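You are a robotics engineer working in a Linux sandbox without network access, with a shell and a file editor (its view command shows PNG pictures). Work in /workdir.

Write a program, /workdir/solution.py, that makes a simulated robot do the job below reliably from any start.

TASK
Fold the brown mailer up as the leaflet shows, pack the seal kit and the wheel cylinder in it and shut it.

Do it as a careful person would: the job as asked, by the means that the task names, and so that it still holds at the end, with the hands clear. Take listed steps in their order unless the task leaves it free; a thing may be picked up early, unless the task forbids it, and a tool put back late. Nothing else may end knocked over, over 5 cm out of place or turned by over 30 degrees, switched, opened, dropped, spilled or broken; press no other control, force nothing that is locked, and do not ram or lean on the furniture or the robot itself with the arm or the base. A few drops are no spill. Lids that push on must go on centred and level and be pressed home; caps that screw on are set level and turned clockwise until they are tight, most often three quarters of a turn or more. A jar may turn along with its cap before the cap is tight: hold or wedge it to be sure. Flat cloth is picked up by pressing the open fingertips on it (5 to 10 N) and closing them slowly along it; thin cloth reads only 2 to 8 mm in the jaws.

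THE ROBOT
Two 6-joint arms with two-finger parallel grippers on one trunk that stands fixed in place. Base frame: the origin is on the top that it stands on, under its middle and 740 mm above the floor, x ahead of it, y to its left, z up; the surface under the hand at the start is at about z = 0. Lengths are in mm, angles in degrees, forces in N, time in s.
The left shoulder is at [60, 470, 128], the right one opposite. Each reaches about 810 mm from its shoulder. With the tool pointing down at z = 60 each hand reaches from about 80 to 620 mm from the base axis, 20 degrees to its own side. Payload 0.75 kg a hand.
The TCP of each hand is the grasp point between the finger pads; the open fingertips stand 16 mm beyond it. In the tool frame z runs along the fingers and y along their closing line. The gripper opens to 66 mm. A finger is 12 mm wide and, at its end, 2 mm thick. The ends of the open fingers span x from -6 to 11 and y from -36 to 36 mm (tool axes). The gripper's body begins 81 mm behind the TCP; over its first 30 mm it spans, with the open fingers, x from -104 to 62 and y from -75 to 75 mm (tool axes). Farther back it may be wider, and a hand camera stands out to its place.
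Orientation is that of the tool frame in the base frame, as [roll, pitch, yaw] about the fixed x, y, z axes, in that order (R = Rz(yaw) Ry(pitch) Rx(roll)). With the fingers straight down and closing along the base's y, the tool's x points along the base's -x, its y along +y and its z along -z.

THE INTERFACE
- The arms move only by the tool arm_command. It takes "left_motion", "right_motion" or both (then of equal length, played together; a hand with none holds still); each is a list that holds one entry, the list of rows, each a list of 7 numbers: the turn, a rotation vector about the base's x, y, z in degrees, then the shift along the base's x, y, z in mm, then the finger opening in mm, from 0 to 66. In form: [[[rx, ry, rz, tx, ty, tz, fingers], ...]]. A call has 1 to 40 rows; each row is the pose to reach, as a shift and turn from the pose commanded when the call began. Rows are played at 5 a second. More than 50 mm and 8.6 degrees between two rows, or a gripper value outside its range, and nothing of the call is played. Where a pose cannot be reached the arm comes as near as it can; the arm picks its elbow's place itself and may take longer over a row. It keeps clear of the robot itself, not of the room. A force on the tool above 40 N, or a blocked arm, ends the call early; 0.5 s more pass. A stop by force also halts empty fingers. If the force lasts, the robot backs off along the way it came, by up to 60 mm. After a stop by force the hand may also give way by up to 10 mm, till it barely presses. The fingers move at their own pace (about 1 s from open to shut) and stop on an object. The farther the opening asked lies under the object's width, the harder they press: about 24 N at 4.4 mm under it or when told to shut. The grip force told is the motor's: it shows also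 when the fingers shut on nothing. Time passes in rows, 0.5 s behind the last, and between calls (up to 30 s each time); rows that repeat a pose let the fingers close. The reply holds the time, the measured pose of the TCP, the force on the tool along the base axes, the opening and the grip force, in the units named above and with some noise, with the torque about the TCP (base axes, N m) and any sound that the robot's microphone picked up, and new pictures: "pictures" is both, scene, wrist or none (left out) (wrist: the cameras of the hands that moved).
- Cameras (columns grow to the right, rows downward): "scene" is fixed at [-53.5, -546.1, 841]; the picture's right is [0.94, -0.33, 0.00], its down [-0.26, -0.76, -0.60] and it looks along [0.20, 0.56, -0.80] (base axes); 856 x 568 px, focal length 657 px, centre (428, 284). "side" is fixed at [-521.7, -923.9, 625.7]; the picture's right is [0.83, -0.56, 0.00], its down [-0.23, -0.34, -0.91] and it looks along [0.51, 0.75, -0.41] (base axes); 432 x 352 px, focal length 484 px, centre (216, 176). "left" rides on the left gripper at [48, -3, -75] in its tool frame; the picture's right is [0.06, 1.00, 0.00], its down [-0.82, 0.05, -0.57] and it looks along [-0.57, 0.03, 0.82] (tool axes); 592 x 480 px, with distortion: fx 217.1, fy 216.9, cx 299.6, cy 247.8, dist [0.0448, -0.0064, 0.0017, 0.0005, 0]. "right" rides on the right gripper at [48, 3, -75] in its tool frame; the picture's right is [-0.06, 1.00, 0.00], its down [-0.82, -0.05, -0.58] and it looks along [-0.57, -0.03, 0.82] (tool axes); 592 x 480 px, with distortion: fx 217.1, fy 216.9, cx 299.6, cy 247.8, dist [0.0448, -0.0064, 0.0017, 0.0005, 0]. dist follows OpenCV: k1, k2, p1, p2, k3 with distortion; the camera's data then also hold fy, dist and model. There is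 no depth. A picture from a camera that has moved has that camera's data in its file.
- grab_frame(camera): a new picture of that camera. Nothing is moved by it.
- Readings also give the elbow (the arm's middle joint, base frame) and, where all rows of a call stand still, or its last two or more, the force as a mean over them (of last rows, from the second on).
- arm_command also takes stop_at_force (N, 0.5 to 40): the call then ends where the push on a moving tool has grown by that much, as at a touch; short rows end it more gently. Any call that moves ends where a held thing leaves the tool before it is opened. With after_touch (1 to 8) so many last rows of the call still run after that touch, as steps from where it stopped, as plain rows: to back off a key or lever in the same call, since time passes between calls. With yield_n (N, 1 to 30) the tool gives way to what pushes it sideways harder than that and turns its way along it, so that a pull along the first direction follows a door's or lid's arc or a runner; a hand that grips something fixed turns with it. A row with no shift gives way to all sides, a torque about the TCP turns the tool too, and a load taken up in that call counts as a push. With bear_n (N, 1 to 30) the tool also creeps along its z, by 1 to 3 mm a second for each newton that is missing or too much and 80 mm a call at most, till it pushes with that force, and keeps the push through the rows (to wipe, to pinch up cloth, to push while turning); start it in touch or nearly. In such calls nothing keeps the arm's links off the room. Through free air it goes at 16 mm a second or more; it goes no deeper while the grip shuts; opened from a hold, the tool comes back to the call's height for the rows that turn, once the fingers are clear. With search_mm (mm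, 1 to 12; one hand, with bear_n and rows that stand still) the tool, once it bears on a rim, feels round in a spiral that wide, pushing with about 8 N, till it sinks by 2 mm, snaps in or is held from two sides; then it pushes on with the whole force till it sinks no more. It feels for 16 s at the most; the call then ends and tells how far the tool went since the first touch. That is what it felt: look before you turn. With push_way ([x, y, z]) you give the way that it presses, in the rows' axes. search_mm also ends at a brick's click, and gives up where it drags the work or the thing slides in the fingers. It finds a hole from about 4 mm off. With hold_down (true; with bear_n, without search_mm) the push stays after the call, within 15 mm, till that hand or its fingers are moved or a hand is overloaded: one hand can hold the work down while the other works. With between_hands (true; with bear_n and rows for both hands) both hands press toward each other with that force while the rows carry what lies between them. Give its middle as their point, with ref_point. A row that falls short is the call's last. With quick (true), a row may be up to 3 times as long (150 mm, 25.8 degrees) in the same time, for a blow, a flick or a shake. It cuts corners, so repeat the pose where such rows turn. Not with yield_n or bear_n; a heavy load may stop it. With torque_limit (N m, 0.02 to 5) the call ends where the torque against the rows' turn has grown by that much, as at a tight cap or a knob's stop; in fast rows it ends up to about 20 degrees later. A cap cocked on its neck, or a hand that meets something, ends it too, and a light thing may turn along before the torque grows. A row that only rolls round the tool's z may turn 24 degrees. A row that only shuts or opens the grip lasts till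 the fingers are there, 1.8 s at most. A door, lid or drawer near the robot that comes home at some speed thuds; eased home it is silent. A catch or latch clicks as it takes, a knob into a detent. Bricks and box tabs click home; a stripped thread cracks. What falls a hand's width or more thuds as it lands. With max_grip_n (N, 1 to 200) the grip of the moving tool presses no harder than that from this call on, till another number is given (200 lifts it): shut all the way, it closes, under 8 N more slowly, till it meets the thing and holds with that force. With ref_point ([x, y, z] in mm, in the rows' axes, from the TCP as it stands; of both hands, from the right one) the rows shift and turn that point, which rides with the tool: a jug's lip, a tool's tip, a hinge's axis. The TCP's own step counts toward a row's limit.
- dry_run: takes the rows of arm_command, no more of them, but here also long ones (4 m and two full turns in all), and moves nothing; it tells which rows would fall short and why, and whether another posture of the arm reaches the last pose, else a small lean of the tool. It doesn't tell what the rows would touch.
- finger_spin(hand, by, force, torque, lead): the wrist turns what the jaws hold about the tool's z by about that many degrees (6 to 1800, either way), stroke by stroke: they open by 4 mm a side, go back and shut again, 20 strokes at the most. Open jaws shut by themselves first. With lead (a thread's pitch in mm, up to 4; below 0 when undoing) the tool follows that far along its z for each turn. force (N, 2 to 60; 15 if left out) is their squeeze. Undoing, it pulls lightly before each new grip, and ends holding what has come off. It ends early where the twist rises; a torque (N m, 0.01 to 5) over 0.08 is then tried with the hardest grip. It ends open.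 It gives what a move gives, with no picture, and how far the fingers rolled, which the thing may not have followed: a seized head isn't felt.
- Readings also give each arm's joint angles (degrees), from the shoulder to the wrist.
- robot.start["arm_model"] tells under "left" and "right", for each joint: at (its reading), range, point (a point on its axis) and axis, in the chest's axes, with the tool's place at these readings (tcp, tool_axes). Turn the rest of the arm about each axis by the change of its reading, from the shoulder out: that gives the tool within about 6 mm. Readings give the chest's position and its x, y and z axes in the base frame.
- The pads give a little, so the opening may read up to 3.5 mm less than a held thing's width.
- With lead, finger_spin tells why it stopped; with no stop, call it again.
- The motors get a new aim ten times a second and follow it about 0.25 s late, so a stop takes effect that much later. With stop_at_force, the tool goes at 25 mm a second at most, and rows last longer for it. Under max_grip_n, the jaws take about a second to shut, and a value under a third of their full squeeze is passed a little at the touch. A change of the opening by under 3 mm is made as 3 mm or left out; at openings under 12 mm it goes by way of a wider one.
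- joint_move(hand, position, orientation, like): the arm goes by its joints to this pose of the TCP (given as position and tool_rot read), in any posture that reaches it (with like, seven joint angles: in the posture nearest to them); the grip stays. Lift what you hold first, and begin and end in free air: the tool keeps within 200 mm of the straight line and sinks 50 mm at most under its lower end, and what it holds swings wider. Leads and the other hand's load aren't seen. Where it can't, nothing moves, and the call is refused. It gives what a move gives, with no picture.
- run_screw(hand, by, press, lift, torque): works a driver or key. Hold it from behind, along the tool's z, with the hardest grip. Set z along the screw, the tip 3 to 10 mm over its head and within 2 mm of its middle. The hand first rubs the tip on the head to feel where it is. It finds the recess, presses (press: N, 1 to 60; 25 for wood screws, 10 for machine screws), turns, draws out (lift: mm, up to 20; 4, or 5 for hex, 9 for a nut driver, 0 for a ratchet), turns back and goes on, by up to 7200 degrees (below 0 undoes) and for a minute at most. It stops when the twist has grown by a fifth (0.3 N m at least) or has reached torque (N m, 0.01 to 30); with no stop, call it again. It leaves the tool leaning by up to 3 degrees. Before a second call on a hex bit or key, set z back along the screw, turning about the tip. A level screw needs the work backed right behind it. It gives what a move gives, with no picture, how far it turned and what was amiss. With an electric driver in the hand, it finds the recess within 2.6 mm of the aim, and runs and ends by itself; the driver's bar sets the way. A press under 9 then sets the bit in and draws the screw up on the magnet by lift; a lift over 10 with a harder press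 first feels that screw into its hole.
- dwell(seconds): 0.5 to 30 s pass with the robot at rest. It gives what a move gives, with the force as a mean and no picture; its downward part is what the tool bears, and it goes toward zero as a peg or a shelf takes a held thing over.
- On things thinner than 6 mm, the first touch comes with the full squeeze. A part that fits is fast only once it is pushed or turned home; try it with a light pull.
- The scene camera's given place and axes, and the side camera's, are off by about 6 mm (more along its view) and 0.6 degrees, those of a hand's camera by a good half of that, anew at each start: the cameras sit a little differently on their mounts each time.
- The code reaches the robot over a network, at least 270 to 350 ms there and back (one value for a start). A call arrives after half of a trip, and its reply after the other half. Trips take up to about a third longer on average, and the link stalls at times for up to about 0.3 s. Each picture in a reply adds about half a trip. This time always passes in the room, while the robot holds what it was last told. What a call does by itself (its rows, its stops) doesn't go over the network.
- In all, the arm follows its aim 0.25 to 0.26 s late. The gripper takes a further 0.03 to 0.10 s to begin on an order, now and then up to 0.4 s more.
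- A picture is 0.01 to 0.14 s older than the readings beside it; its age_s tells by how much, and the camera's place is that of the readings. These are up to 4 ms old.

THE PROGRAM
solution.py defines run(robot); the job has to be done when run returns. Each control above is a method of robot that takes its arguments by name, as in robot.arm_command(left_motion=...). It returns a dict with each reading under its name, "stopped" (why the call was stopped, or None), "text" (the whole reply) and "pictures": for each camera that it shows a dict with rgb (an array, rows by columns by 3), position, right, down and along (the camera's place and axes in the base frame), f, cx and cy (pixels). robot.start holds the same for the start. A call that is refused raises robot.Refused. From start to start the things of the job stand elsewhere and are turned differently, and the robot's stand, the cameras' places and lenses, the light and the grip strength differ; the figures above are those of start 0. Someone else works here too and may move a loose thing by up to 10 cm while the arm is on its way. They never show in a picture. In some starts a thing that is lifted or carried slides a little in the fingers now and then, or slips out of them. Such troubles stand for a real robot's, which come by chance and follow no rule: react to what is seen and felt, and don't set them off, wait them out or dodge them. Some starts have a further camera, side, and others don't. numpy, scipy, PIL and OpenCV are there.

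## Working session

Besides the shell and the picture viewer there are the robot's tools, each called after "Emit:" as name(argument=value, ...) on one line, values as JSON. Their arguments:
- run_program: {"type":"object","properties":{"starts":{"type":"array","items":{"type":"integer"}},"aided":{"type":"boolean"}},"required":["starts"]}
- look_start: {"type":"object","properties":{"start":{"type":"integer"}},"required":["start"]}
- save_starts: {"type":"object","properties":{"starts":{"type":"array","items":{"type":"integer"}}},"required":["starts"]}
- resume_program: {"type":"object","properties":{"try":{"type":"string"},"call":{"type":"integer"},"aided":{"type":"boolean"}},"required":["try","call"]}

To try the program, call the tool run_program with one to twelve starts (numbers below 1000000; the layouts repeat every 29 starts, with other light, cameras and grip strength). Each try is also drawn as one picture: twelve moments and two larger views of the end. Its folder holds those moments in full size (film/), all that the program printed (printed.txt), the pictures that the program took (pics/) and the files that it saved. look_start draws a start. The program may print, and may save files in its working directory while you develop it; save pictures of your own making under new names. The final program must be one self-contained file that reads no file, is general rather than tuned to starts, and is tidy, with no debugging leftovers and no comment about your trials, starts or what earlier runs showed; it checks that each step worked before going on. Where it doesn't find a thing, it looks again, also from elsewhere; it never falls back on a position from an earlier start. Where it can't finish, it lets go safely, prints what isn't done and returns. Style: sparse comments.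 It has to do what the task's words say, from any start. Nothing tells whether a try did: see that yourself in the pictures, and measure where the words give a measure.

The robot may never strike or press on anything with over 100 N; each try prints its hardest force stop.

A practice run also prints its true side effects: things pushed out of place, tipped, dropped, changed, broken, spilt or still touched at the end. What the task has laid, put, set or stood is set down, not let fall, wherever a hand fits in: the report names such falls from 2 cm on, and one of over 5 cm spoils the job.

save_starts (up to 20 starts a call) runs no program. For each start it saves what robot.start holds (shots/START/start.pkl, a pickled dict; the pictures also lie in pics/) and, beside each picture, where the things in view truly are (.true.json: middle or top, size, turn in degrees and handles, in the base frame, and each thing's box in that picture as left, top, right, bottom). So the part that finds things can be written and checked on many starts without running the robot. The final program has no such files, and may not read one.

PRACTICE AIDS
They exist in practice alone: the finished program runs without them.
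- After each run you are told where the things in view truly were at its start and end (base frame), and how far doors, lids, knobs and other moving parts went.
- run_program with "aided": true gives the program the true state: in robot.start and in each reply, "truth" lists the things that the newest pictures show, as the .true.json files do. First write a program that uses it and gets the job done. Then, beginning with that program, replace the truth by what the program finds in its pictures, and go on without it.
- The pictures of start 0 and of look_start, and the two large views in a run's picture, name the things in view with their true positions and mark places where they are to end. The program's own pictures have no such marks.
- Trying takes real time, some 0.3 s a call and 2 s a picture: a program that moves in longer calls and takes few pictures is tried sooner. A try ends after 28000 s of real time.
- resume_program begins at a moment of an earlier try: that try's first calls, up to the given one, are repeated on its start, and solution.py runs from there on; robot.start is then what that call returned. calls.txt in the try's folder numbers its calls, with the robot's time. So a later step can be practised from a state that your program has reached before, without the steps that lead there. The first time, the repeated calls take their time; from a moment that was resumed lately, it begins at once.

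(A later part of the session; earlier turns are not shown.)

Emit:
run_program(starts=[54,46,69,72,53,60,109,33,34,36,37,38], aided=true)

```text
start 54: the program ran to its end; ended at 1315 s after 805 calls; force stops 2, the hardest at 40 N; side effects: none; picture: runs/091_start54/film.png
truly, at the start (base frame, mm): brown mailer middle [61.0, 181.0, 2.0], turned -123.0 degrees; seal kit middle [60.0, -222.0, 20.0], turned 35.0 degrees; brown mailer inside top [65.0, 178.0, 3.0], turned -123.0 degrees; wheel cylinder middle [115.0, -301.0, 25.0], turned 35.0 degrees; brown mailer tuck flap middle [266.0, 46.0, 2.0], turned to -0.0 degrees (shut 90.0, open 0.0); brown mailer left lid wing middle [256.0, 174.0, 2.0], turned to 0.0 degrees (shut 90.0, open 0.0); brown mailer left back ear middle [190.0, 225.0, 2.0], turned to 0.0 degrees (shut 90.0, open 0.0); brown mailer right lid wing middle [145.0, 5.0, 2.0], turned to 0.0 degrees (shut 90.0, open 0.0); brown mailer lid middle [201.0, 89.0, 2.0], turned to -0.0 degrees (shut 90.0, open 0.0); box leaflet middle [581.0, 62.0, 133.0], turned -79.0 degrees; brown mailer back wall middle [132.0, 134.0, 2.0], turned to -0.0 degrees (shut 90.0, open 0.0); blue shorts middle [346.0, -374.0, 33.0], its own corners (two of the hem, then the upper outer ends) [[337.0, -426.0, 1.0], [454.0, -421.0, 1.0], [468.0, -313.0, 3.0], [319.0, -286.0, 3.0]], the middle of its top edge [424.0, -357.0, 1.0], 18% lying open; brown mailer left outer wall middle [128.0, 282.0, 2.0], turned to -0.0 degrees (shut 90.0, open 0.0); brown mailer left wall top middle [148.0, 312.0, 2.0], turned to -0.0 degrees (shut 90.0, open 0.0); brown mailer left inner wall middle [167.0, 341.0, 2.0], turned to -0.0 degrees (shut 90.0, open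 0.0); brown mailer right back ear middle [71.0, 45.0, 2.0], turned to 0.0 degrees (shut 90.0, open 0.0)
truly, at the end (base frame, mm): brown mailer middle [268.0, 54.0, 2.0], turned -92.0 degrees; seal kit middle [273.0, 31.0, 11.0], turned 178.0 degrees; brown mailer inside top [272.0, 54.0, 3.0], turned -92.0 degrees; wheel cylinder middle [274.0, 95.0, 16.0], turned 178.0 degrees; brown mailer left wall top middle [271.0, 139.0, 67.0], turned to 81.9 degrees (shut 90.0, open 0.0); brown mailer lid middle [268.0, 54.0, 64.0], turned to 91.5 degrees (shut 90.0, open 0.0); brown mailer left lid wing middle [272.0, 129.0, 40.0], turned to 94.2 degrees (shut 90.0, open 0.0); brown mailer left inner wall middle [271.0, 135.0, 36.0], turned to 97.4 degrees (shut 90.0, open 0.0); brown mailer left front ear middle [242.0, 140.0, 33.0], turned to 89.5 degrees (shut 90.0, open 0.0); brown mailer left outer wall middle [271.0, 142.0, 34.0], turned to 89.6 degrees (shut 90.0, open 0.0); goods board middle [86.0, -259.0, 6.0], turned 35.0 degrees; brown mailer front wall middle [216.0, 55.0, 34.0], turned to 89.2 degrees (shut 90.0, open 0.0); brown mailer right wall top middle [265.0, -31.0, 67.0], turned to 81.8 degrees (shut 90.0, open 0.0); brown mailer tuck flap middle [219.0, 55.0, 33.0], turned to 88.1 degrees (shut 90.0, open 0.0); brown mailer left back ear middle [299.0, 138.0, 32.0], turned to 89.5 degrees (shut 90.0, open 0.0); blue shorts middle [346.0, -374.0, 33.0], its own corners (two of the hem, then the upper outer ends) [[337.0, -426.0, 1.0], [454.0, -421.0, 1.0], [468.0, -313.0, 3.0], [319.0, -286.0, 3.0]], the middle of its top edge [424.0, -357.0, 1.0], 18% lying open
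truly, parts that move: brown mailer tuck flap turns from 90 (shut) to 0 (open) degrees: -0 at the start, -0 to 133.1 on the way, 88.1 at the end; brown mailer left lid wing turns from 90 (shut) to 0 (open) degrees: 0 at the start, -1.4 to 172 on the way, 94.2 at the end; brown mailer left back ear turns from 90 (shut) to 0 (open) degrees: 0 at the start, -77.1 to 162.3 on the way, 89.5 at the end; brown mailer right lid wing turns from 90 (shut) to 0 (open) degrees: 0 at the start, -11.7 to 172 on the way, 94.2 at the end; brown mailer lid turns from 90 (shut) to 0 (open) degrees: -0 at the start, -33.8 to 91.5 on the way, 91.5 at the end; brown mailer back wall turns from 90 (shut) to 0 (open) degrees: -0 at the start, -0.1 to 163 on the way, 91.2 at the end; brown mailer left outer wall turns from 90 (shut) to 0 (open) degrees: -0 at the start, -0.1 to 90.4 on the way, 89.6 at the end; brown mailer left wall top turns from 90 (shut) to 0 (open) degrees: -0 at the start, -0.2 to 98.3 on the way, 81.9 at the end

start 46: the program ran to its end; ended at 1271 s after 804 calls; force stops 0; side effects: none; picture: runs/091_start46/film.png
truly, at the start (base frame, mm): brown mailer middle [148.0, 127.0, 2.0], turned -95.0 degrees; seal kit middle [137.0, -206.0, 20.0], turned -97.0 degrees; brown mailer inside top [152.0, 127.0, 3.0], turned -95.0 degrees; wheel cylinder middle [42.0, -194.0, 25.0], turned -97.0 degrees; brown mailer left lid wing middle [323.0, 212.0, 2.0], turned to 0.0 degrees (shut 90.0, open 0.0); brown mailer tuck flap middle [392.0, 104.0, 2.0], turned to -0.0 degrees (shut 90.0, open 0.0); brown mailer lid middle [314.0, 112.0, 2.0], turned to -0.0 degrees (shut 90.0, open 0.0); box leaflet middle [578.0, 113.0, 133.0], turned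 -86.0 degrees; brown mailer left back ear middle [241.0, 227.0, 2.0], turned to 0.0 degrees (shut 90.0, open 0.0); brown mailer back wall middle [232.0, 119.0, 2.0], turned to -0.0 degrees (shut 90.0, open 0.0); brown mailer right lid wing middle [304.0, 11.0, 2.0], turned to 0.0 degrees (shut 90.0, open 0.0); brown mailer left outer wall middle [160.0, 248.0, 2.0], turned to -0.0 degrees (shut 90.0, open 0.0); brown mailer right back ear middle [220.0, 12.0, 2.0], turned to 0.0 degrees (shut 90.0, open 0.0); brown mailer left wall top middle [163.0, 283.0, 2.0], turned to -0.0 degrees (shut 90.0, open 0.0); brown mailer left inner wall middle [167.0, 318.0, 2.0], turned to -0.0 degrees (shut 90.0, open 0.0); blue shorts middle [345.0, -374.0, 33.0], its own corners (two of the hem, then the upper outer ends) [[337.0, -426.0, 1.0], [454.0, -421.0, 1.0], [468.0, -313.0, 3.0], [319.0, -286.0, 3.0]], the middle of its top edge [424.0, -358.0, 1.0], 18% lying open
truly, at the end (base frame, mm): brown mailer middle [272.0, 67.0, 2.0], turned -89.0 degrees; seal kit middle [275.0, 45.0, 11.0], turned 2.0 degrees; brown mailer inside top [276.0, 67.0, 3.0], turned -89.0 degrees; wheel cylinder middle [277.0, 96.0, 16.0], turned 1.0 degrees; brown mailer left wall top middle [271.0, 152.0, 67.0], turned to 82.7 degrees (shut 90.0, open 0.0); brown mailer lid middle [273.0, 67.0, 64.0], turned to 91.5 degrees (shut 90.0, open 0.0); brown mailer left lid wing middle [273.0, 142.0, 41.0], turned to 94.2 degrees (shut 90.0, open 0.0); goods board middle [92.0, -201.0, 6.0], turned -97.0 degrees; brown mailer left front ear middle [242.0, 151.0, 33.0], turned to 89.5 degrees (shut 90.0, open 0.0); brown mailer left inner wall middle [271.0, 148.0, 36.0], turned to 96.6 degrees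 (shut 90.0, open 0.0); brown mailer left outer wall middle [271.0, 155.0, 34.0], turned to 89.6 degrees (shut 90.0, open 0.0); brown mailer right wall top middle [274.0, -18.0, 67.0], turned to 83.4 degrees (shut 90.0, open 0.0); brown mailer front wall middle [220.0, 66.0, 34.0], turned to 89.2 degrees (shut 90.0, open 0.0); brown mailer tuck flap middle [223.0, 66.0, 33.0], turned to 88.1 degrees (shut 90.0, open 0.0); brown mailer left back ear middle [299.0, 152.0, 32.0], turned to 89.5 degrees (shut 90.0, open 0.0); blue shorts middle [345.0, -374.0, 33.0], its own corners (two of the hem, then the upper outer ends) [[337.0, -426.0, 1.0], [454.0, -421.0, 1.0], [468.0, -313.0, 3.0], [319.0, -286.0, 3.0]], the middle of its top edge [424.0, -358.0, 1.0], 18% lying open
truly, parts that move: brown mailer left lid wing turns from 90 (shut) to 0 (open) degrees: 0 at the start, -1.2 to 172 on the way, 94.2 at the end; brown mailer tuck flap turns from 90 (shut) to 0 (open) degrees: -0 at the start, -0 to 130.2 on the way, 88.1 at the end; brown mailer lid turns from 90 (shut) to 0 (open) degrees: -0 at the start, -32.4 to 91.5 on the way, 91.5 at the end; brown mailer left back ear turns from 90 (shut) to 0 (open) degrees: 0 at the start, -76.8 to 166.3 on the way, 89.5 at the end; brown mailer back wall turns from 90 (shut) to 0 (open) degrees: -0 at the start, -0.2 to 163 on the way, 91.2 at the end; brown mailer right lid wing turns from 90 (shut) to 0 (open) degrees: 0 at the start, -11.5 to 172 on the way, 93.9 at the end; brown mailer left outer wall turns from 90 (shut) to 0 (open) degrees: -0 at the start, -0.1 to 90.4 on the way, 89.6 at the end; brown mailer right back ear turns from 90 (shut) to 0 (open) degrees: 0 at the start, -76.8 to 161.6 on the way, 89.5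 at the end

start 69: the program ran to its end; ended at 1269 s after 815 calls; force stops 0; side effects: none; picture: runs/091_start69/film.png
truly, at the start (base frame, mm): brown mailer middle [93.0, 199.0, 2.0], turned -61.0 degrees; seal kit middle [152.0, -196.0, 20.0], turned -101.0 degrees; brown mailer inside top [96.0, 201.0, 3.0], turned -61.0 degrees; wheel cylinder middle [58.0, -178.0, 25.0], turned -101.0 degrees; brown mailer right inner wall middle [186.0, 32.0, 2.0], turned to -0.0 degrees (shut 90.0, open 0.0); brown mailer right wall top middle [169.0, 62.0, 2.0], turned to -0.0 degrees (shut 90.0, open 0.0); brown mailer right back ear middle [217.0, 145.0, 2.0], turned to 0.0 degrees (shut 90.0, open 0.0); brown mailer right outer wall middle [151.0, 94.0, 2.0], turned to -0.0 degrees (shut 90.0, open 0.0); brown mailer right lid wing middle [287.0, 192.0, 2.0], turned to 0.0 degrees (shut 90.0, open 0.0); box leaflet middle [493.0, 187.0, 133.0], turned -108.0 degrees; brown mailer tuck flap middle [307.0, 318.0, 2.0], turned to -0.0 degrees (shut 90.0, open 0.0); brown mailer right front ear middle [73.0, 65.0, 2.0], turned to -0.0 degrees (shut 90.0, open 0.0); brown mailer lid middle [238.0, 280.0, 2.0], turned to -0.0 degrees (shut 90.0, open 0.0); goods board middle [108.0, -187.0, 6.0], turned -101.0 degrees; brown mailer back wall middle [166.0, 240.0, 2.0], turned to -0.0 degrees (shut 90.0, open 0.0); brown mailer left lid wing middle [189.0, 368.0, 2.0], turned to 0.0 degrees (shut 90.0, open 0.0)
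truly, at the end (base frame, mm): brown mailer middle [279.0, 59.0, 2.0], turned -90.0 degrees; seal kit middle [282.0, 38.0, 11.0], turned 0.0 degrees; brown mailer inside top [283.0, 59.0, 3.0], turned -90.0 degrees; wheel cylinder middle [285.0, 89.0, 16.0], turned -1.0 degrees; brown mailer left wall top middle [278.0, 144.0, 67.0], turned to 88.5 degrees (shut 90.0, open 0.0); brown mailer lid middle [279.0, 59.0, 64.0], turned to 91.5 degrees (shut 90.0, open 0.0); brown mailer left lid wing middle [280.0, 134.0, 40.0], turned to 93.3 degrees (shut 90.0, open 0.0); blue shorts middle [295.0, -374.0, 33.0], its own corners (two of the hem, then the upper outer ends) [[287.0, -426.0, 1.0], [404.0, -421.0, 1.0], [418.0, -313.0, 3.0], [269.0, -286.0, 3.0]], the middle of its top edge [374.0, -358.0, 1.0], 18% lying open; brown mailer left front ear middle [249.0, 144.0, 33.0], turned to 89.4 degrees (shut 90.0, open 0.0); brown mailer left inner wall middle [278.0, 140.0, 35.0], turned to 90.9 degrees (shut 90.0, open 0.0); goods board middle [108.0, -187.0, 6.0], turned -101.0 degrees; brown mailer left outer wall middle [278.0, 147.0, 34.0], turned to 89.6 degrees (shut 90.0, open 0.0); brown mailer front wall middle [227.0, 59.0, 34.0], turned to 89.2 degrees (shut 90.0, open 0.0); brown mailer tuck flap middle [230.0, 59.0, 33.0], turned to 88.1 degrees (shut 90.0, open 0.0); brown mailer right wall top middle [279.0, -26.0, 67.0], turned to 82.4 degrees (shut 90.0, open 0.0); brown mailer left back ear middle [307.0, 144.0, 32.0], turned to 89.5 degrees (shut 90.0, open 0.0)
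truly, parts that move: brown mailer right inner wall turns from 90 (shut) to 0 (open) degrees: -0 at the start, -0 to 110.8 on the way, 96.9 at the end; brown mailer right wall top turns from 90 (shut) to 0 (open) degrees: -0 at the start, -0.4 to 98.1 on the way, 82.4 at the end; brown mailer right back ear turns from 90 (shut) to 0 (open) degrees: 0 at the start, -76.7 to 163.5 on the way, 89.5 at the end; brown mailer right outer wall turns from 90 (shut) to 0 (open) degrees: -0 at the start, -0.2 to 90.4 on the way, 89.6 at the end; brown mailer right lid wing turns from 90 (shut) to 0 (open) degrees: 0 at the start, -12.5 to 172 on the way, 94.4 at the end; brown mailer tuck flap turns from 90 (shut) to 0 (open) degrees: -0 at the start, -0 to 131.2 on the way, 88.1 at the end; brown mailer right front ear turns from 90 (shut) to 0 (open) degrees: -0 at the start, -75.6 to 158.4 on the way, 89.5 at the end; brown mailer lid turns from 90 (shut) to 0 (open) degrees: -0 at the start, -58.3 to 91.5 on the way, 91.5 at the end

start 72: the program ran to its end; ended at 1272 s after 787 calls; force stops 0; side effects: none; picture: runs/091_start72/film.png
truly, at the start (base frame, mm): brown mailer middle [87.0, 187.0, 2.0], turned -98.0 degrees; seal kit middle [151.0, -272.0, 20.0], turned -100.0 degrees; brown mailer inside top [91.0, 186.0, 3.0], turned -98.0 degrees; wheel cylinder middle [56.0, -255.0, 25.0], turned -100.0 degrees; box leaflet middle [535.0, 238.0, 133.0], turned -77.0 degrees; brown mailer tuck flap middle [329.0, 151.0, 2.0], turned to -0.0 degrees (shut 90.0, open 0.0); brown mailer lid middle [251.0, 162.0, 2.0], turned to -0.0 degrees (shut 90.0, open 0.0); brown mailer left lid wing middle [266.0, 262.0, 2.0], turned to 0.0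 degrees (shut 90.0, open 0.0); brown mailer right lid wing middle [236.0, 62.0, 2.0], turned to 0.0 degrees (shut 90.0, open 0.0); brown mailer back wall middle [170.0, 174.0, 2.0], turned to -0.0 degrees (shut 90.0, open 0.0); brown mailer left back ear middle [184.0, 281.0, 2.0], turned to 0.0 degrees (shut 90.0, open 0.0); brown mailer right back ear middle [153.0, 68.0, 2.0], turned to 0.0 degrees (shut 90.0, open 0.0); blue shorts middle [346.0, -374.0, 33.0], its own corners (two of the hem, then the upper outer ends) [[337.0, -426.0, 1.0], [454.0, -421.0, 1.0], [468.0, -313.0, 3.0], [319.0, -286.0, 3.0]], the middle of its top edge [424.0, -357.0, 1.0], 18% lying open; brown mailer right inner wall middle [59.0, -3.0, 2.0], turned to -0.0 degrees (shut 90.0, open 0.0); goods board middle [106.0, -264.0, 6.0], turned -100.0 degrees; brown mailer right wall top middle [64.0, 31.0, 2.0], turned to -0.0 degrees (shut 90.0, open 0.0)
truly, at the end (base frame, mm): brown mailer middle [273.0, 61.0, 2.0], turned -89.0 degrees; seal kit middle [274.0, 37.0, 11.0], turned 1.0 degrees; brown mailer inside top [277.0, 61.0, 3.0], turned -89.0 degrees; wheel cylinder middle [278.0, 86.0, 16.0], turned 2.0 degrees; brown mailer left wall top middle [272.0, 146.0, 67.0], turned to 81.2 degrees (shut 90.0, open 0.0); brown mailer lid middle [273.0, 61.0, 64.0], turned to 91.5 degrees (shut 90.0, open 0.0); brown mailer left lid wing middle [274.0, 136.0, 40.0], turned to 94.1 degrees (shut 90.0, open 0.0); goods board middle [106.0, -264.0, 6.0], turned -100.0 degrees; brown mailer left inner wall middle [272.0, 143.0, 36.0], turned to 98.1 degrees (shut 90.0, open 0.0); brown mailer left front ear middle [243.0, 146.0, 33.0], turned to 89.5 degrees (shut 90.0, open 0.0);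 brown mailer left outer wall middle [272.0, 150.0, 34.0], turned to 89.6 degrees (shut 90.0, open 0.0); brown mailer front wall middle [221.0, 61.0, 34.0], turned to 89.2 degrees (shut 90.0, open 0.0); brown mailer tuck flap middle [224.0, 61.0, 33.0], turned to 88.1 degrees (shut 90.0, open 0.0); brown mailer right wall top middle [274.0, -24.0, 67.0], turned to 81.8 degrees (shut 90.0, open 0.0); brown mailer left back ear middle [300.0, 147.0, 32.0], turned to 89.5 degrees (shut 90.0, open 0.0); blue shorts middle [346.0, -374.0, 33.0], its own corners (two of the hem, then the upper outer ends) [[337.0, -426.0, 1.0], [454.0, -421.0, 1.0], [468.0, -313.0, 3.0], [319.0, -286.0, 3.0]], the middle of its top edge [424.0, -357.0, 1.0], 18% lying open
truly, parts that move: brown mailer tuck flap turns from 90 (shut) to 0 (open) degrees: -0 at the start, -0 to 133.3 on the way, 88.1 at the end; brown mailer lid turns from 90 (shut) to 0 (open) degrees: -0 at the start, -32.8 to 91.5 on the way, 91.5 at the end; brown mailer left lid wing turns from 90 (shut) to 0 (open) degrees: 0 at the start, -1.1 to 172 on the way, 94.1 at the end; brown mailer right lid wing turns from 90 (shut) to 0 (open) degrees: 0 at the start, -11.4 to 172 on the way, 94.3 at the end; brown mailer back wall turns from 90 (shut) to 0 (open) degrees: -0 at the start, -0.3 to 163 on the way, 91.2 at the end; brown mailer left back ear turns from 90 (shut) to 0 (open) degrees: 0 at the start, -76.9 to 164.1 on the way, 89.5 at the end; brown mailer right back ear turns from 90 (shut) to 0 (open) degrees: 0 at the start, -76.9 to 162.9 on the way, 89.5 at the end; brown mailer right inner wall turns from 90 (shut) to 0 (open) degrees: -0 at the start, -0 to 110.2 on the way, 97.5 at the end

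start 53: the program ran to its end; ended at 1366 s after 839 calls; force stops 0; side effects: none; picture: runs/091_start53/film.png
truly, at the start (base frame, mm): brown mailer middle [145.0, 153.0, 2.0], turned -103.0 degrees; seal kit middle [140.0, -204.0, 20.0], turned -107.0 degrees; brown mailer inside top [149.0, 152.0, 3.0], turned -103.0 degrees; wheel cylinder middle [48.0, -176.0, 25.0], turned -107.0 degrees; box leaflet middle [549.0, 203.0, 133.0], turned -76.0 degrees; brown mailer left lid wing middle [330.0, 213.0, 2.0], turned to 0.0 degrees (shut 90.0, open 0.0); brown mailer tuck flap middle [384.0, 97.0, 2.0], turned to -0.0 degrees (shut 90.0, open 0.0); brown mailer lid middle [307.0, 115.0, 2.0], turned to -0.0 degrees (shut 90.0, open 0.0); brown mailer right lid wing middle [284.0, 17.0, 2.0], turned to 0.0 degrees (shut 90.0, open 0.0); brown mailer left back ear middle [250.0, 239.0, 2.0], turned to 0.0 degrees (shut 90.0, open 0.0); brown mailer back wall middle [227.0, 134.0, 2.0], turned to -0.0 degrees (shut 90.0, open 0.0); brown mailer right back ear middle [201.0, 29.0, 2.0], turned to 0.0 degrees (shut 90.0, open 0.0); brown mailer left outer wall middle [173.0, 271.0, 2.0], turned to -0.0 degrees (shut 90.0, open 0.0); brown mailer left wall top middle [181.0, 306.0, 2.0], turned to -0.0 degrees (shut 90.0, open 0.0); brown mailer left inner wall middle [189.0, 340.0, 2.0], turned to -0.0 degrees (shut 90.0, open 0.0); blue shorts middle [346.0, -374.0, 33.0], its own corners (two of the hem, then the upper outer ends) [[337.0, -426.0, 1.0], [454.0, -421.0, 1.0], [468.0, -313.0, 3.0], [319.0, -286.0, 3.0]], the middle of its top edge [424.0, -357.0, 1.0], 18% lying open
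truly, at the end (base frame, mm): brown mailer middle [277.0, 66.0, 2.0], turned -90.0 degrees; seal kit middle [281.0, 45.0, 11.0], turned 0.0 degrees; brown mailer inside top [281.0, 66.0, 3.0], turned -90.0 degrees; wheel cylinder middle [278.0, 94.0, 16.0], turned 2.0 degrees; brown mailer left wall top middle [277.0, 151.0, 67.0], turned to 86.1 degrees (shut 90.0, open 0.0); brown mailer lid middle [277.0, 66.0, 64.0], turned to 91.5 degrees (shut 90.0, open 0.0); brown mailer left lid wing middle [278.0, 141.0, 41.0], turned to 94.5 degrees (shut 90.0, open 0.0); goods board middle [97.0, -191.0, 6.0], turned -107.0 degrees; brown mailer left front ear middle [247.0, 151.0, 33.0], turned to 89.4 degrees (shut 90.0, open 0.0); brown mailer left inner wall middle [277.0, 148.0, 35.0], turned to 93.2 degrees (shut 90.0, open 0.0); brown mailer left outer wall middle [277.0, 155.0, 34.0], turned to 89.6 degrees (shut 90.0, open 0.0); brown mailer front wall middle [225.0, 66.0, 34.0], turned to 89.2 degrees (shut 90.0, open 0.0); brown mailer tuck flap middle [228.0, 66.0, 33.0], turned to 88.1 degrees (shut 90.0, open 0.0); brown mailer right wall top middle [276.0, -19.0, 67.0], turned to 80.9 degrees (shut 90.0, open 0.0); blue shorts middle [346.0, -374.0, 33.0], its own corners (two of the hem, then the upper outer ends) [[337.0, -426.0, 1.0], [454.0, -421.0, 1.0], [468.0, -313.0, 3.0], [319.0, -286.0, 3.0]], the middle of its top edge [424.0, -357.0, 1.0], 18% lying open; brown mailer left back ear middle [305.0, 151.0, 32.0], turned to 89.5 degrees (shut 90.0, open 0.0)
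truly, parts that move: brown mailer left lid wing turns from 90 (shut) to 0 (open) degrees: 0 at the start, -0.9 to 172 on the way, 94.5 at the end; brown mailer tuck flap turns from 90 (shut) to 0 (open) degrees: -0 at the start, -0 to 128.8 on the way, 88.1 at the end; brown mailer lid turns from 90 (shut) to 0 (open) degrees: -0 at the start, -62.1 to 91.5 on the way, 91.5 at the end; brown mailer right lid wing turns from 90 (shut) to 0 (open) degrees: 0 at the start, -9.7 to 172 on the way, 94.8 at the end; brown mailer left back ear turns from 90 (shut) to 0 (open) degrees: 0 at the start, -77.1 to 164 on the way, 89.5 at the end; brown mailer back wall turns from 90 (shut) to 0 (open) degrees: -0 at the start, -0.1 to 163.1 on the way, 91.2 at the end; brown mailer right back ear turns from 90 (shut) to 0 (open) degrees: 0 at the start, -77.1 to 162.6 on the way, 89.5 at the end; brown mailer left outer wall turns from 90 (shut) to 0 (open) degrees: -0 at the start, -0.1 to 90.4 on the way, 89.6 at the end

start 60: the program ran to its end; ended at 1602 s after 999 calls; force stops 0; side effects: none; picture: runs/091_start60/film.png
truly, at the start (base frame, mm): brown mailer middle [77.0, 198.0, 2.0], turned -110.0 degrees; seal kit middle [109.0, -222.0, 20.0], turned -90.0 degrees; brown mailer inside top [80.0, 197.0, 3.0], turned -110.0 degrees; wheel cylinder middle [13.0, -222.0, 25.0], turned -90.0 degrees; blue shorts middle [295.0, -374.0, 33.0], its own corners (two of the hem, then the upper outer ends) [[287.0, -426.0, 1.0], [404.0, -421.0, 1.0], [418.0, -313.0, 3.0], [269.0, -286.0, 3.0]], the middle of its top edge [374.0, -358.0, 1.0], 18% lying open; brown mailer left lid wing middle [267.0, 237.0, 2.0], turned to 0.0 degrees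 (shut 90.0, open 0.0); box leaflet middle [489.0, 133.0, 133.0], turned -90.0 degrees; brown mailer left back ear middle [191.0, 271.0, 2.0], turned to 0.0 degrees (shut 90.0, open 0.0); brown mailer left inner wall middle [142.0, 379.0, 2.0], turned to -0.0 degrees (shut 90.0, open 0.0); brown mailer left wall top middle [130.0, 346.0, 2.0], turned to -0.0 degrees (shut 90.0, open 0.0); brown mailer lid middle [233.0, 142.0, 2.0], turned to -0.0 degrees (shut 90.0, open 0.0); brown mailer tuck flap middle [307.0, 115.0, 2.0], turned to -0.0 degrees (shut 90.0, open 0.0); brown mailer left outer wall middle [118.0, 312.0, 2.0], turned to -0.0 degrees (shut 90.0, open 0.0); brown mailer back wall middle [156.0, 170.0, 2.0], turned to -0.0 degrees (shut 90.0, open 0.0); brown mailer left front ear middle [36.0, 328.0, 2.0], turned to -0.0 degrees (shut 90.0, open 0.0); brown mailer right lid wing middle [199.0, 47.0, 2.0], turned to 0.0 degrees (shut 90.0, open 0.0)
truly, at the end (base frame, mm): brown mailer middle [266.0, 66.0, 2.0], turned -88.0 degrees; seal kit middle [269.0, 45.0, 11.0], turned 3.0 degrees; brown mailer inside top [270.0, 66.0, 3.0], turned -88.0 degrees; wheel cylinder middle [270.0, 93.0, 16.0], turned 3.0 degrees; brown mailer left wall top middle [263.0, 151.0, 67.0], turned to 83.1 degrees (shut 90.0, open 0.0); brown mailer lid middle [266.0, 66.0, 64.0], turned to 91.4 degrees (shut 90.0, open 0.0); brown mailer left lid wing middle [265.0, 142.0, 41.0], turned to 93.6 degrees (shut 90.0, open 0.0); blue shorts middle [295.0, -374.0, 33.0], its own corners (two of the hem, then the upper outer ends) [[287.0, -426.0, 1.0], [404.0, -421.0, 1.0], [418.0, -313.0, 3.0], [269.0, -286.0, 3.0]], the middle of its top edge [374.0, -358.0, 1.0], 18%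 lying open; brown mailer left inner wall middle [263.0, 148.0, 36.0], turned to 96.3 degrees (shut 90.0, open 0.0); brown mailer left front ear middle [234.0, 150.0, 33.0], turned to 89.5 degrees (shut 90.0, open 0.0); brown mailer left outer wall middle [263.0, 155.0, 34.0], turned to 89.6 degrees (shut 90.0, open 0.0); brown mailer right wall top middle [270.0, -19.0, 67.0], turned to 82.9 degrees (shut 90.0, open 0.0); brown mailer front wall middle [214.0, 64.0, 34.0], turned to 89.2 degrees (shut 90.0, open 0.0); brown mailer tuck flap middle [217.0, 64.0, 33.0], turned to 88.2 degrees (shut 90.0, open 0.0); brown mailer left back ear middle [291.0, 153.0, 32.0], turned to 89.5 degrees (shut 90.0, open 0.0); brown mailer back wall middle [317.0, 68.0, 34.0], turned to 91.2 degrees (shut 90.0, open 0.0)
truly, parts that move: brown mailer left lid wing turns from 90 (shut) to 0 (open) degrees: 0 at the start, -0.9 to 172 on the way, 93.6 at the end; brown mailer left back ear turns from 90 (shut) to 0 (open) degrees: 0 at the start, -76.1 to 162.2 on the way, 89.5 at the end; brown mailer left inner wall turns from 90 (shut) to 0 (open) degrees: -0 at the start, -0 to 109.7 on the way, 96.3 at the end; brown mailer left wall top turns from 90 (shut) to 0 (open) degrees: -0 at the start, -0.7 to 98.4 on the way, 83.1 at the end; brown mailer lid turns from 90 (shut) to 0 (open) degrees: -0 at the start, -31.6 to 91.5 on the way, 91.4 at the end; brown mailer tuck flap turns from 90 (shut) to 0 (open) degrees: -0 at the start, -0 to 138.5 on the way, 88.2 at the end; brown mailer left outer wall turns from 90 (shut) to 0 (open) degrees: -0 at the start, -0.1 to 90.4 on the way, 89.6 at the end; brown mailer back wall turns from 90 (shut) to 0 (open) degrees: -0 at the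 start, -1.1 to 162.9 on the way, 91.2 at the end

start 109: the program ran to its end; ended at 1305 s after 793 calls; force stops 0; side effects: none; picture: runs/091_start109/film.png
truly, at the start (base frame, mm): brown mailer middle [73.0, 192.0, 2.0], turned -69.0 degrees; seal kit middle [176.0, -163.0, 20.0], turned 109.0 degrees; brown mailer inside top [77.0, 193.0, 3.0], turned -69.0 degrees; wheel cylinder middle [266.0, -131.0, 25.0], turned 109.0 degrees; goods board middle [218.0, -148.0, 6.0], turned 109.0 degrees; box leaflet middle [585.0, 83.0, 133.0], turned -88.0 degrees; brown mailer right lid wing middle [265.0, 158.0, 2.0], turned to 0.0 degrees (shut 90.0, open 0.0); brown mailer right inner wall middle [142.0, 13.0, 2.0], turned to -0.0 degrees (shut 90.0, open 0.0); brown mailer right back ear middle [189.0, 121.0, 2.0], turned to 0.0 degrees (shut 90.0, open 0.0); brown mailer right wall top middle [130.0, 46.0, 2.0], turned to -0.0 degrees (shut 90.0, open 0.0); brown mailer right outer wall middle [117.0, 79.0, 2.0], turned to -0.0 degrees (shut 90.0, open 0.0); brown mailer tuck flap middle [302.0, 280.0, 2.0], turned to -0.0 degrees (shut 90.0, open 0.0); brown mailer left lid wing middle [192.0, 346.0, 2.0], turned to 0.0 degrees (shut 90.0, open 0.0); brown mailer lid middle [229.0, 252.0, 2.0], turned to -0.0 degrees (shut 90.0, open 0.0); blue shorts middle [345.0, -374.0, 33.0], its own corners (two of the hem, then the upper outer ends) [[337.0, -426.0, 1.0], [454.0, -421.0, 1.0], [468.0, -313.0, 3.0], [319.0, -286.0, 3.0]], the middle of its top edge [424.0, -358.0, 1.0], 18% lying open; brown mailer back wall middle [152.0, 222.0, 2.0], turned to -0.0 degrees (shut 90.0, open 0.0)
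truly, at the end (base frame, mm): brown mailer middle [269.0, 79.0, 2.0], turned -86.0 degrees; seal kit middle [277.0, 56.0, 11.0], turned -175.0 degrees; brown mailer inside top [273.0, 79.0, 3.0], turned -86.0 degrees; wheel cylinder middle [272.0, 120.0, 16.0], turned -176.0 degrees; brown mailer left wall top middle [263.0, 164.0, 67.0], turned to 83.1 degrees (shut 90.0, open 0.0); goods board middle [218.0, -148.0, 6.0], turned 110.0 degrees; brown mailer lid middle [269.0, 79.0, 64.0], turned to 91.5 degrees (shut 90.0, open 0.0); brown mailer left lid wing middle [266.0, 153.0, 41.0], turned to 95.2 degrees (shut 90.0, open 0.0); brown mailer left inner wall middle [264.0, 160.0, 36.0], turned to 96.3 degrees (shut 90.0, open 0.0); brown mailer left front ear middle [234.0, 162.0, 33.0], turned to 89.5 degrees (shut 90.0, open 0.0); brown mailer left outer wall middle [263.0, 167.0, 34.0], turned to 89.6 degrees (shut 90.0, open 0.0); brown mailer front wall middle [217.0, 75.0, 34.0], turned to 89.2 degrees (shut 90.0, open 0.0); brown mailer tuck flap middle [220.0, 75.0, 33.0], turned to 88.1 degrees (shut 90.0, open 0.0); brown mailer left back ear middle [291.0, 165.0, 32.0], turned to 89.5 degrees (shut 90.0, open 0.0); brown mailer right wall top middle [275.0, -6.0, 67.0], turned to 81.6 degrees (shut 90.0, open 0.0); brown mailer back wall middle [320.0, 82.0, 34.0], turned to 91.2 degrees (shut 90.0, open 0.0)
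truly, parts that move: brown mailer right lid wing turns from 90 (shut) to 0 (open) degrees: 0 at the start, -23.8 to 172 on the way, 94.4 at the end; brown mailer right inner wall turns from 90 (shut) to 0 (open) degrees: -0 at the start, -0 to 110.1 on the way, 97.7 at the end; brown mailer right back ear turns from 90 (shut) to 0 (open) degrees: 0 at the start, -77.6 to 163 on the way, 89.5 at the end; brown mailer right wall top turns from 90 (shut) to 0 (open) degrees: -0 at the start, -0.7 to 98.2 on the way, 81.6 at the end; brown mailer right outer wall turns from 90 (shut) to 0 (open) degrees: -0 at the start, -0.2 to 90.4 on the way, 89.6 at the end; brown mailer tuck flap turns from 90 (shut) to 0 (open) degrees: -0 at the start, -0 to 134.9 on the way, 88.1 at the end; brown mailer left lid wing turns from 90 (shut) to 0 (open) degrees: 0 at the start, -0.9 to 172 on the way, 95.2 at the end; brown mailer lid turns from 90 (shut) to 0 (open) degrees: -0 at the start, -29.7 to 91.5 on the way, 91.5 at the end

start 33: the program ran to its end; ended at 1244 s after 794 calls; force stops 0; side effects: none; picture: runs/091_start33/film.png
truly, at the start (base frame, mm): brown mailer middle [79.0, 165.0, 2.0], turned -76.0 degrees; seal kit middle [127.0, -276.0, 20.0], turned -163.0 degrees; brown mailer inside top [83.0, 166.0, 3.0], turned -76.0 degrees; wheel cylinder middle [99.0, -184.0, 25.0], turned -163.0 degrees; brown mailer right lid wing middle [265.0, 108.0, 2.0], turned to 0.0 degrees (shut 90.0, open 0.0); brown mailer tuck flap middle [316.0, 226.0, 2.0], turned to -0.0 degrees (shut 90.0, open 0.0); brown mailer lid middle [240.0, 206.0, 2.0], turned to -0.0 degrees (shut 90.0, open 0.0); brown mailer right back ear middle [186.0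, 81.0, 2.0], turned to 0.0 degrees (shut 90.0, open 0.0); box leaflet middle [537.0, 25.0, 133.0], turned -109.0 degrees; brown mailer back wall middle [161.0, 186.0, 2.0], turned to -0.0 degrees (shut 90.0, open 0.0); brown mailer left lid wing middle [215.0, 304.0, 2.0], turned to 0.0 degrees (shut 90.0, open 0.0); brown mailer right inner wall middle [127.0, -21.0, 2.0], turned to -0.0 degrees (shut 90.0, open 0.0); brown mailer right outer wall middle [109.0, 48.0, 2.0], turned to -0.0 degrees (shut 90.0, open 0.0); brown mailer left back ear middle [132.0, 290.0, 2.0], turned to 0.0 degrees (shut 90.0, open 0.0); blue shorts middle [346.0, -374.0, 33.0], its own corners (two of the hem, then the upper outer ends) [[337.0, -426.0, 1.0], [454.0, -421.0, 1.0], [468.0, -313.0, 3.0], [319.0, -286.0, 3.0]], the middle of its top edge [424.0, -357.0, 1.0], 18% lying open; brown mailer right wall top middle [118.0, 13.0, 2.0], turned to -0.0 degrees (shut 90.0, open 0.0)
truly, at the end (base frame, mm): brown mailer middle [275.0, 55.0, 2.0], turned -89.0 degrees; seal kit middle [279.0, 33.0, 11.0], turned 1.0 degrees; brown mailer inside top [279.0, 55.0, 3.0], turned -89.0 degrees; wheel cylinder middle [278.0, 82.0, 16.0], turned 1.0 degrees; brown mailer left wall top middle [274.0, 140.0, 67.0], turned to 82.0 degrees (shut 90.0, open 0.0); brown mailer lid middle [275.0, 55.0, 64.0], turned to 91.4 degrees (shut 90.0, open 0.0); goods board middle [114.0, -233.0, 6.0], turned -163.0 degrees; brown mailer left lid wing middle [276.0, 130.0, 41.0], turned to 94.1 degrees (shut 90.0, open 0.0); brown mailer left inner wall middle [274.0, 137.0, 36.0], turned to 97.3 degrees (shut 90.0, open 0.0); brown mailer left front ear middle [245.0, 140.0, 33.0], turned to 89.5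 degrees (shut 90.0, open 0.0); brown mailer left outer wall middle [274.0, 144.0, 34.0], turned to 89.6 degrees (shut 90.0, open 0.0); brown mailer front wall middle [223.0, 54.0, 34.0], turned to 89.2 degrees (shut 90.0, open 0.0); brown mailer tuck flap middle [226.0, 54.0, 33.0], turned to 88.3 degrees (shut 90.0, open 0.0); brown mailer right wall top middle [276.0, -30.0, 67.0], turned to 81.7 degrees (shut 90.0, open 0.0); brown mailer left back ear middle [302.0, 141.0, 32.0], turned to 89.5 degrees (shut 90.0, open 0.0); blue shorts middle [346.0, -374.0, 33.0], its own corners (two of the hem, then the upper outer ends) [[337.0, -426.0, 1.0], [454.0, -421.0, 1.0], [468.0, -313.0, 3.0], [319.0, -286.0, 3.0]], the middle of its top edge [424.0, -357.0, 1.0], 18% lying open
truly, parts that move: brown mailer right lid wing turns from 90 (shut) to 0 (open) degrees: 0 at the start, -12.8 to 172 on the way, 94 at the end; brown mailer tuck flap turns from 90 (shut) to 0 (open) degrees: -0 at the start, -0 to 138.3 on the way, 88.3 at the end; brown mailer lid turns from 90 (shut) to 0 (open) degrees: -0 at the start, -31 to 91.5 on the way, 91.4 at the end; brown mailer right back ear turns from 90 (shut) to 0 (open) degrees: 0 at the start, -77.8 to 161.8 on the way, 89.5 at the end; brown mailer back wall turns from 90 (shut) to 0 (open) degrees: -0 at the start, -0 to 163.2 on the way, 91.2 at the end; brown mailer left lid wing turns from 90 (shut) to 0 (open) degrees: 0 at the start, -0.8 to 172 on the way, 94.1 at the end; brown mailer right inner wall turns from 90 (shut) to 0 (open) degrees: -0 at the start, -0 to 109.9 on the way, 97.6 at the end; brown mailer right outer wall turns from 90 (shut) to 0 (open) degrees: -0 at the start, -0.1 to 90.4 on the way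, 89.6 at the end

start 34: the program ran to its end; ended at 1311 s after 800 calls; force stops 2, the hardest at 40 N; side effects: none; picture: runs/091_start34/film.png
truly, at the start (base frame, mm): brown mailer middle [145.0, 133.0, 2.0], turned -62.0 degrees; seal kit middle [154.0, -167.0, 20.0], turned -58.0 degrees; wheel cylinder middle [73.0, -218.0, 25.0], turned -58.0 degrees; brown mailer right lid wing middle [339.0, 121.0, 2.0], turned to 0.0 degrees (shut 90.0, open 0.0); brown mailer right back ear middle [268.0, 76.0, 2.0], turned to 0.0 degrees (shut 90.0, open 0.0); brown mailer lid middle [292.0, 210.0, 2.0], turned to -0.0 degrees (shut 90.0, open 0.0); blue shorts middle [345.0, -374.0, 33.0], its own corners (two of the hem, then the upper outer ends) [[337.0, -426.0, 1.0], [454.0, -421.0, 1.0], [468.0, -313.0, 3.0], [319.0, -286.0, 3.0]], the middle of its top edge [424.0, -358.0, 1.0], 18% lying open; brown mailer back wall middle [219.0, 172.0, 2.0], turned to -0.0 degrees (shut 90.0, open 0.0); brown mailer tuck flap middle [362.0, 247.0, 2.0], turned to -0.0 degrees (shut 90.0, open 0.0); box leaflet middle [558.0, 53.0, 133.0], turned -97.0 degrees; brown mailer right inner wall middle [234.0, -37.0, 2.0], turned to -0.0 degrees (shut 90.0, open 0.0); brown mailer right outer wall middle [201.0, 25.0, 2.0], turned to -0.0 degrees (shut 90.0, open 0.0); brown mailer right wall top middle [218.0, -6.0, 2.0], turned to -0.0 degrees (shut 90.0, open 0.0); brown mailer left lid wing middle [245.0, 299.0, 2.0], turned to 0.0 degrees (shut 90.0, open 0.0); brown mailer left back ear middle [168.0, 266.0, 2.0], turned to 0.0 degrees (shut 90.0, open 0.0); goods board middle [116.0, -191.0, 6.0], turned -58.0 degrees
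truly, at the end (base frame, mm): brown mailer middle [268.0, 59.0, 2.0], turned -90.0 degrees; seal kit middle [271.0, 34.0, 11.0], turned 0.0 degrees; brown mailer inside top [272.0, 59.0, 3.0], turned -90.0 degrees; wheel cylinder middle [274.0, 83.0, 16.0], turned 0.0 degrees; brown mailer left wall top middle [267.0, 144.0, 67.0], turned to 81.6 degrees (shut 90.0, open 0.0); brown mailer lid middle [268.0, 59.0, 64.0], turned to 91.5 degrees (shut 90.0, open 0.0); brown mailer left lid wing middle [269.0, 134.0, 41.0], turned to 94.3 degrees (shut 90.0, open 0.0); goods board middle [116.0, -190.0, 6.0], turned -58.0 degrees; brown mailer left inner wall middle [267.0, 140.0, 36.0], turned to 97.7 degrees (shut 90.0, open 0.0); brown mailer right wall top middle [269.0, -26.0, 67.0], turned to 81.1 degrees (shut 90.0, open 0.0); brown mailer left front ear middle [238.0, 144.0, 33.0], turned to 89.5 degrees (shut 90.0, open 0.0); brown mailer left outer wall middle [267.0, 147.0, 34.0], turned to 89.6 degrees (shut 90.0, open 0.0); brown mailer front wall middle [216.0, 58.0, 34.0], turned to 89.2 degrees (shut 90.0, open 0.0); brown mailer tuck flap middle [219.0, 58.0, 33.0], turned to 88.1 degrees (shut 90.0, open 0.0); brown mailer left back ear middle [295.0, 144.0, 32.0], turned to 89.5 degrees (shut 90.0, open 0.0); blue shorts middle [345.0, -374.0, 33.0], its own corners (two of the hem, then the upper outer ends) [[337.0, -426.0, 1.0], [454.0, -421.0, 1.0], [468.0, -313.0, 3.0], [319.0, -286.0, 3.0]], the middle of its top edge [424.0, -358.0, 1.0], 18% lying open
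truly, parts that move: brown mailer right lid wing turns from 90 (shut) to 0 (open) degrees: 0 at the start, -10.8 to 172 on the way, 94.1 at the end; brown mailer right back ear turns from 90 (shut) to 0 (open) degrees: 0 at the start, -77.4 to 161.3 on the way, 89.5 at the end; brown mailer lid turns from 90 (shut) to 0 (open) degrees: -0 at the start, -30.4 to 91.5 on the way, 91.5 at the end; brown mailer back wall turns from 90 (shut) to 0 (open) degrees: -0 at the start, -0.1 to 163.1 on the way, 91.2 at the end; brown mailer tuck flap turns from 90 (shut) to 0 (open) degrees: -0 at the start, -0 to 136.6 on the way, 88.1 at the end; brown mailer right inner wall turns from 90 (shut) to 0 (open) degrees: -0 at the start, -0 to 110.5 on the way, 98.3 at the end; brown mailer right outer wall turns from 90 (shut) to 0 (open) degrees: -0 at the start, -0.1 to 90.4 on the way, 89.6 at the end; brown mailer right wall top turns from 90 (shut) to 0 (open) degrees: -0 at the start, -1.2 to 97.8 on the way, 81.1 at the end

start 36: the program ran to its end; ended at 1319 s after 828 calls; force stops 0; side effects: none; picture: runs/091_start36/film.png
truly, at the start (base frame, mm): brown mailer middle [113.0, 189.0, 2.0], turned -106.0 degrees; seal kit middle [56.0, -274.0, 20.0], turned -164.0 degrees; brown mailer inside top [117.0, 188.0, 3.0], turned -106.0 degrees; wheel cylinder middle [29.0, -182.0, 25.0], turned -164.0 degrees; box leaflet middle [540.0, 3.0, 133.0], turned -82.0 degrees; brown mailer right lid wing middle [245.0, 46.0, 2.0], turned to 0.0 degrees (shut 90.0, open 0.0); brown mailer left lid wing middle [300.0, 240.0, 2.0], turned to 0.0 degrees (shut 90.0, open 0.0); brown mailer tuck flap middle [348.0, 121.0, 2.0], turned to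 -0.0 degrees (shut 90.0, open 0.0); brown mailer lid middle [273.0, 143.0, 2.0], turned to -0.0 degrees (shut 90.0, open 0.0); brown mailer left back ear middle [222.0, 270.0, 2.0], turned to 0.0 degrees (shut 90.0, open 0.0); brown mailer back wall middle [194.0, 166.0, 2.0], turned to -0.0 degrees (shut 90.0, open 0.0); brown mailer right back ear middle [163.0, 63.0, 2.0], turned to 0.0 degrees (shut 90.0, open 0.0); brown mailer left outer wall middle [146.0, 305.0, 2.0], turned to -0.0 degrees (shut 90.0, open 0.0); brown mailer left wall top middle [156.0, 340.0, 2.0], turned to -0.0 degrees (shut 90.0, open 0.0); brown mailer left inner wall middle [166.0, 373.0, 2.0], turned to -0.0 degrees (shut 90.0, open 0.0); brown mailer right wall top middle [70.0, 38.0, 2.0], turned to -0.0 degrees (shut 90.0, open 0.0)
truly, at the end (base frame, mm): brown mailer middle [273.0, 60.0, 2.0], turned -90.0 degrees; seal kit middle [276.0, 38.0, 11.0], turned 1.0 degrees; brown mailer inside top [277.0, 60.0, 3.0], turned -90.0 degrees; wheel cylinder middle [279.0, 88.0, 16.0], turned 2.0 degrees; brown mailer left wall top middle [272.0, 146.0, 67.0], turned to 82.0 degrees (shut 90.0, open 0.0); brown mailer lid middle [273.0, 60.0, 64.0], turned to 91.5 degrees (shut 90.0, open 0.0); brown mailer left lid wing middle [274.0, 136.0, 41.0], turned to 94.5 degrees (shut 90.0, open 0.0); brown mailer left inner wall middle [272.0, 142.0, 36.0], turned to 97.3 degrees (shut 90.0, open 0.0); brown mailer left front ear middle [243.0, 145.0, 33.0], turned to 89.5 degrees (shut 90.0, open 0.0); brown mailer left outer wall middle [272.0, 149.0, 34.0], turned to 89.6 degrees (shut 90.0, open 0.0); blue shorts middle [295.0, -374.0, 33.0], its own corners (two of the hem, then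 the upper outer ends) [[287.0, -426.0, 1.0], [404.0, -421.0, 1.0], [418.0, -313.0, 3.0], [269.0, -286.0, 3.0]], the middle of its top edge [374.0, -358.0, 1.0], 18% lying open; brown mailer left back ear middle [300.0, 146.0, 32.0], turned to 89.5 degrees (shut 90.0, open 0.0); brown mailer front wall middle [221.0, 60.0, 34.0], turned to 89.2 degrees (shut 90.0, open 0.0); brown mailer tuck flap middle [224.0, 60.0, 33.0], turned to 88.1 degrees (shut 90.0, open 0.0); brown mailer right wall top middle [274.0, -25.0, 67.0], turned to 82.0 degrees (shut 90.0, open 0.0); brown mailer back wall middle [324.0, 61.0, 34.0], turned to 91.2 degrees (shut 90.0, open 0.0)
truly, parts that move: brown mailer right lid wing turns from 90 (shut) to 0 (open) degrees: 0 at the start, -11 to 172 on the way, 94.3 at the end; brown mailer left lid wing turns from 90 (shut) to 0 (open) degrees: 0 at the start, -1 to 172 on the way, 94.5 at the end; brown mailer tuck flap turns from 90 (shut) to 0 (open) degrees: -0 at the start, -0 to 135.7 on the way, 88.1 at the end; brown mailer lid turns from 90 (shut) to 0 (open) degrees: -0 at the start, -31.8 to 91.5 on the way, 91.5 at the end; brown mailer left back ear turns from 90 (shut) to 0 (open) degrees: 0 at the start, -75.6 to 167.5 on the way, 89.5 at the end; brown mailer back wall turns from 90 (shut) to 0 (open) degrees: -0 at the start, -0.1 to 162.8 on the way, 91.2 at the end; brown mailer right back ear turns from 90 (shut) to 0 (open) degrees: 0 at the start, -75.6 to 163.4 on the way, 89.5 at the end; brown mailer left outer wall turns from 90 (shut) to 0 (open) degrees: -0 at the start, -0.1 to 90.4 on the way, 89.6 at the end

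start 37: the program ran to its end; ended at 1377 s after 873 calls; force stops 1, the hardest at 40 N; side effects: none; picture: runs/091_start37/film.png
truly, at the start (base frame, mm): brown mailer middle [110.0, 201.0, 2.0], turned -124.0 degrees; seal kit middle [138.0, -207.0, 20.0], turned -108.0 degrees; brown mailer inside top [114.0, 198.0, 3.0], turned -124.0 degrees; wheel cylinder middle [47.0, -177.0, 25.0], turned -108.0 degrees; blue shorts middle [345.0, -374.0, 33.0], its own corners (two of the hem, then the upper outer ends) [[337.0, -426.0, 1.0], [454.0, -421.0, 1.0], [468.0, -313.0, 3.0], [319.0, -286.0, 3.0]], the middle of its top edge [424.0, -358.0, 1.0], 18% lying open; brown mailer left inner wall middle [218.0, 359.0, 2.0], turned to -0.0 degrees (shut 90.0, open 0.0); brown mailer left wall top middle [198.0, 331.0, 2.0], turned to -0.0 degrees (shut 90.0, open 0.0); brown mailer left back ear middle [239.0, 243.0, 2.0], turned to 0.0 degrees (shut 90.0, open 0.0); brown mailer left outer wall middle [178.0, 301.0, 2.0], turned to -0.0 degrees (shut 90.0, open 0.0); brown mailer left lid wing middle [304.0, 191.0, 2.0], turned to 0.0 degrees (shut 90.0, open 0.0); brown mailer left front ear middle [102.0, 336.0, 2.0], turned to -0.0 degrees (shut 90.0, open 0.0); brown mailer back wall middle [180.0, 153.0, 2.0], turned to -0.0 degrees (shut 90.0, open 0.0); brown mailer lid middle [248.0, 107.0, 2.0], turned to -0.0 degrees (shut 90.0, open 0.0)
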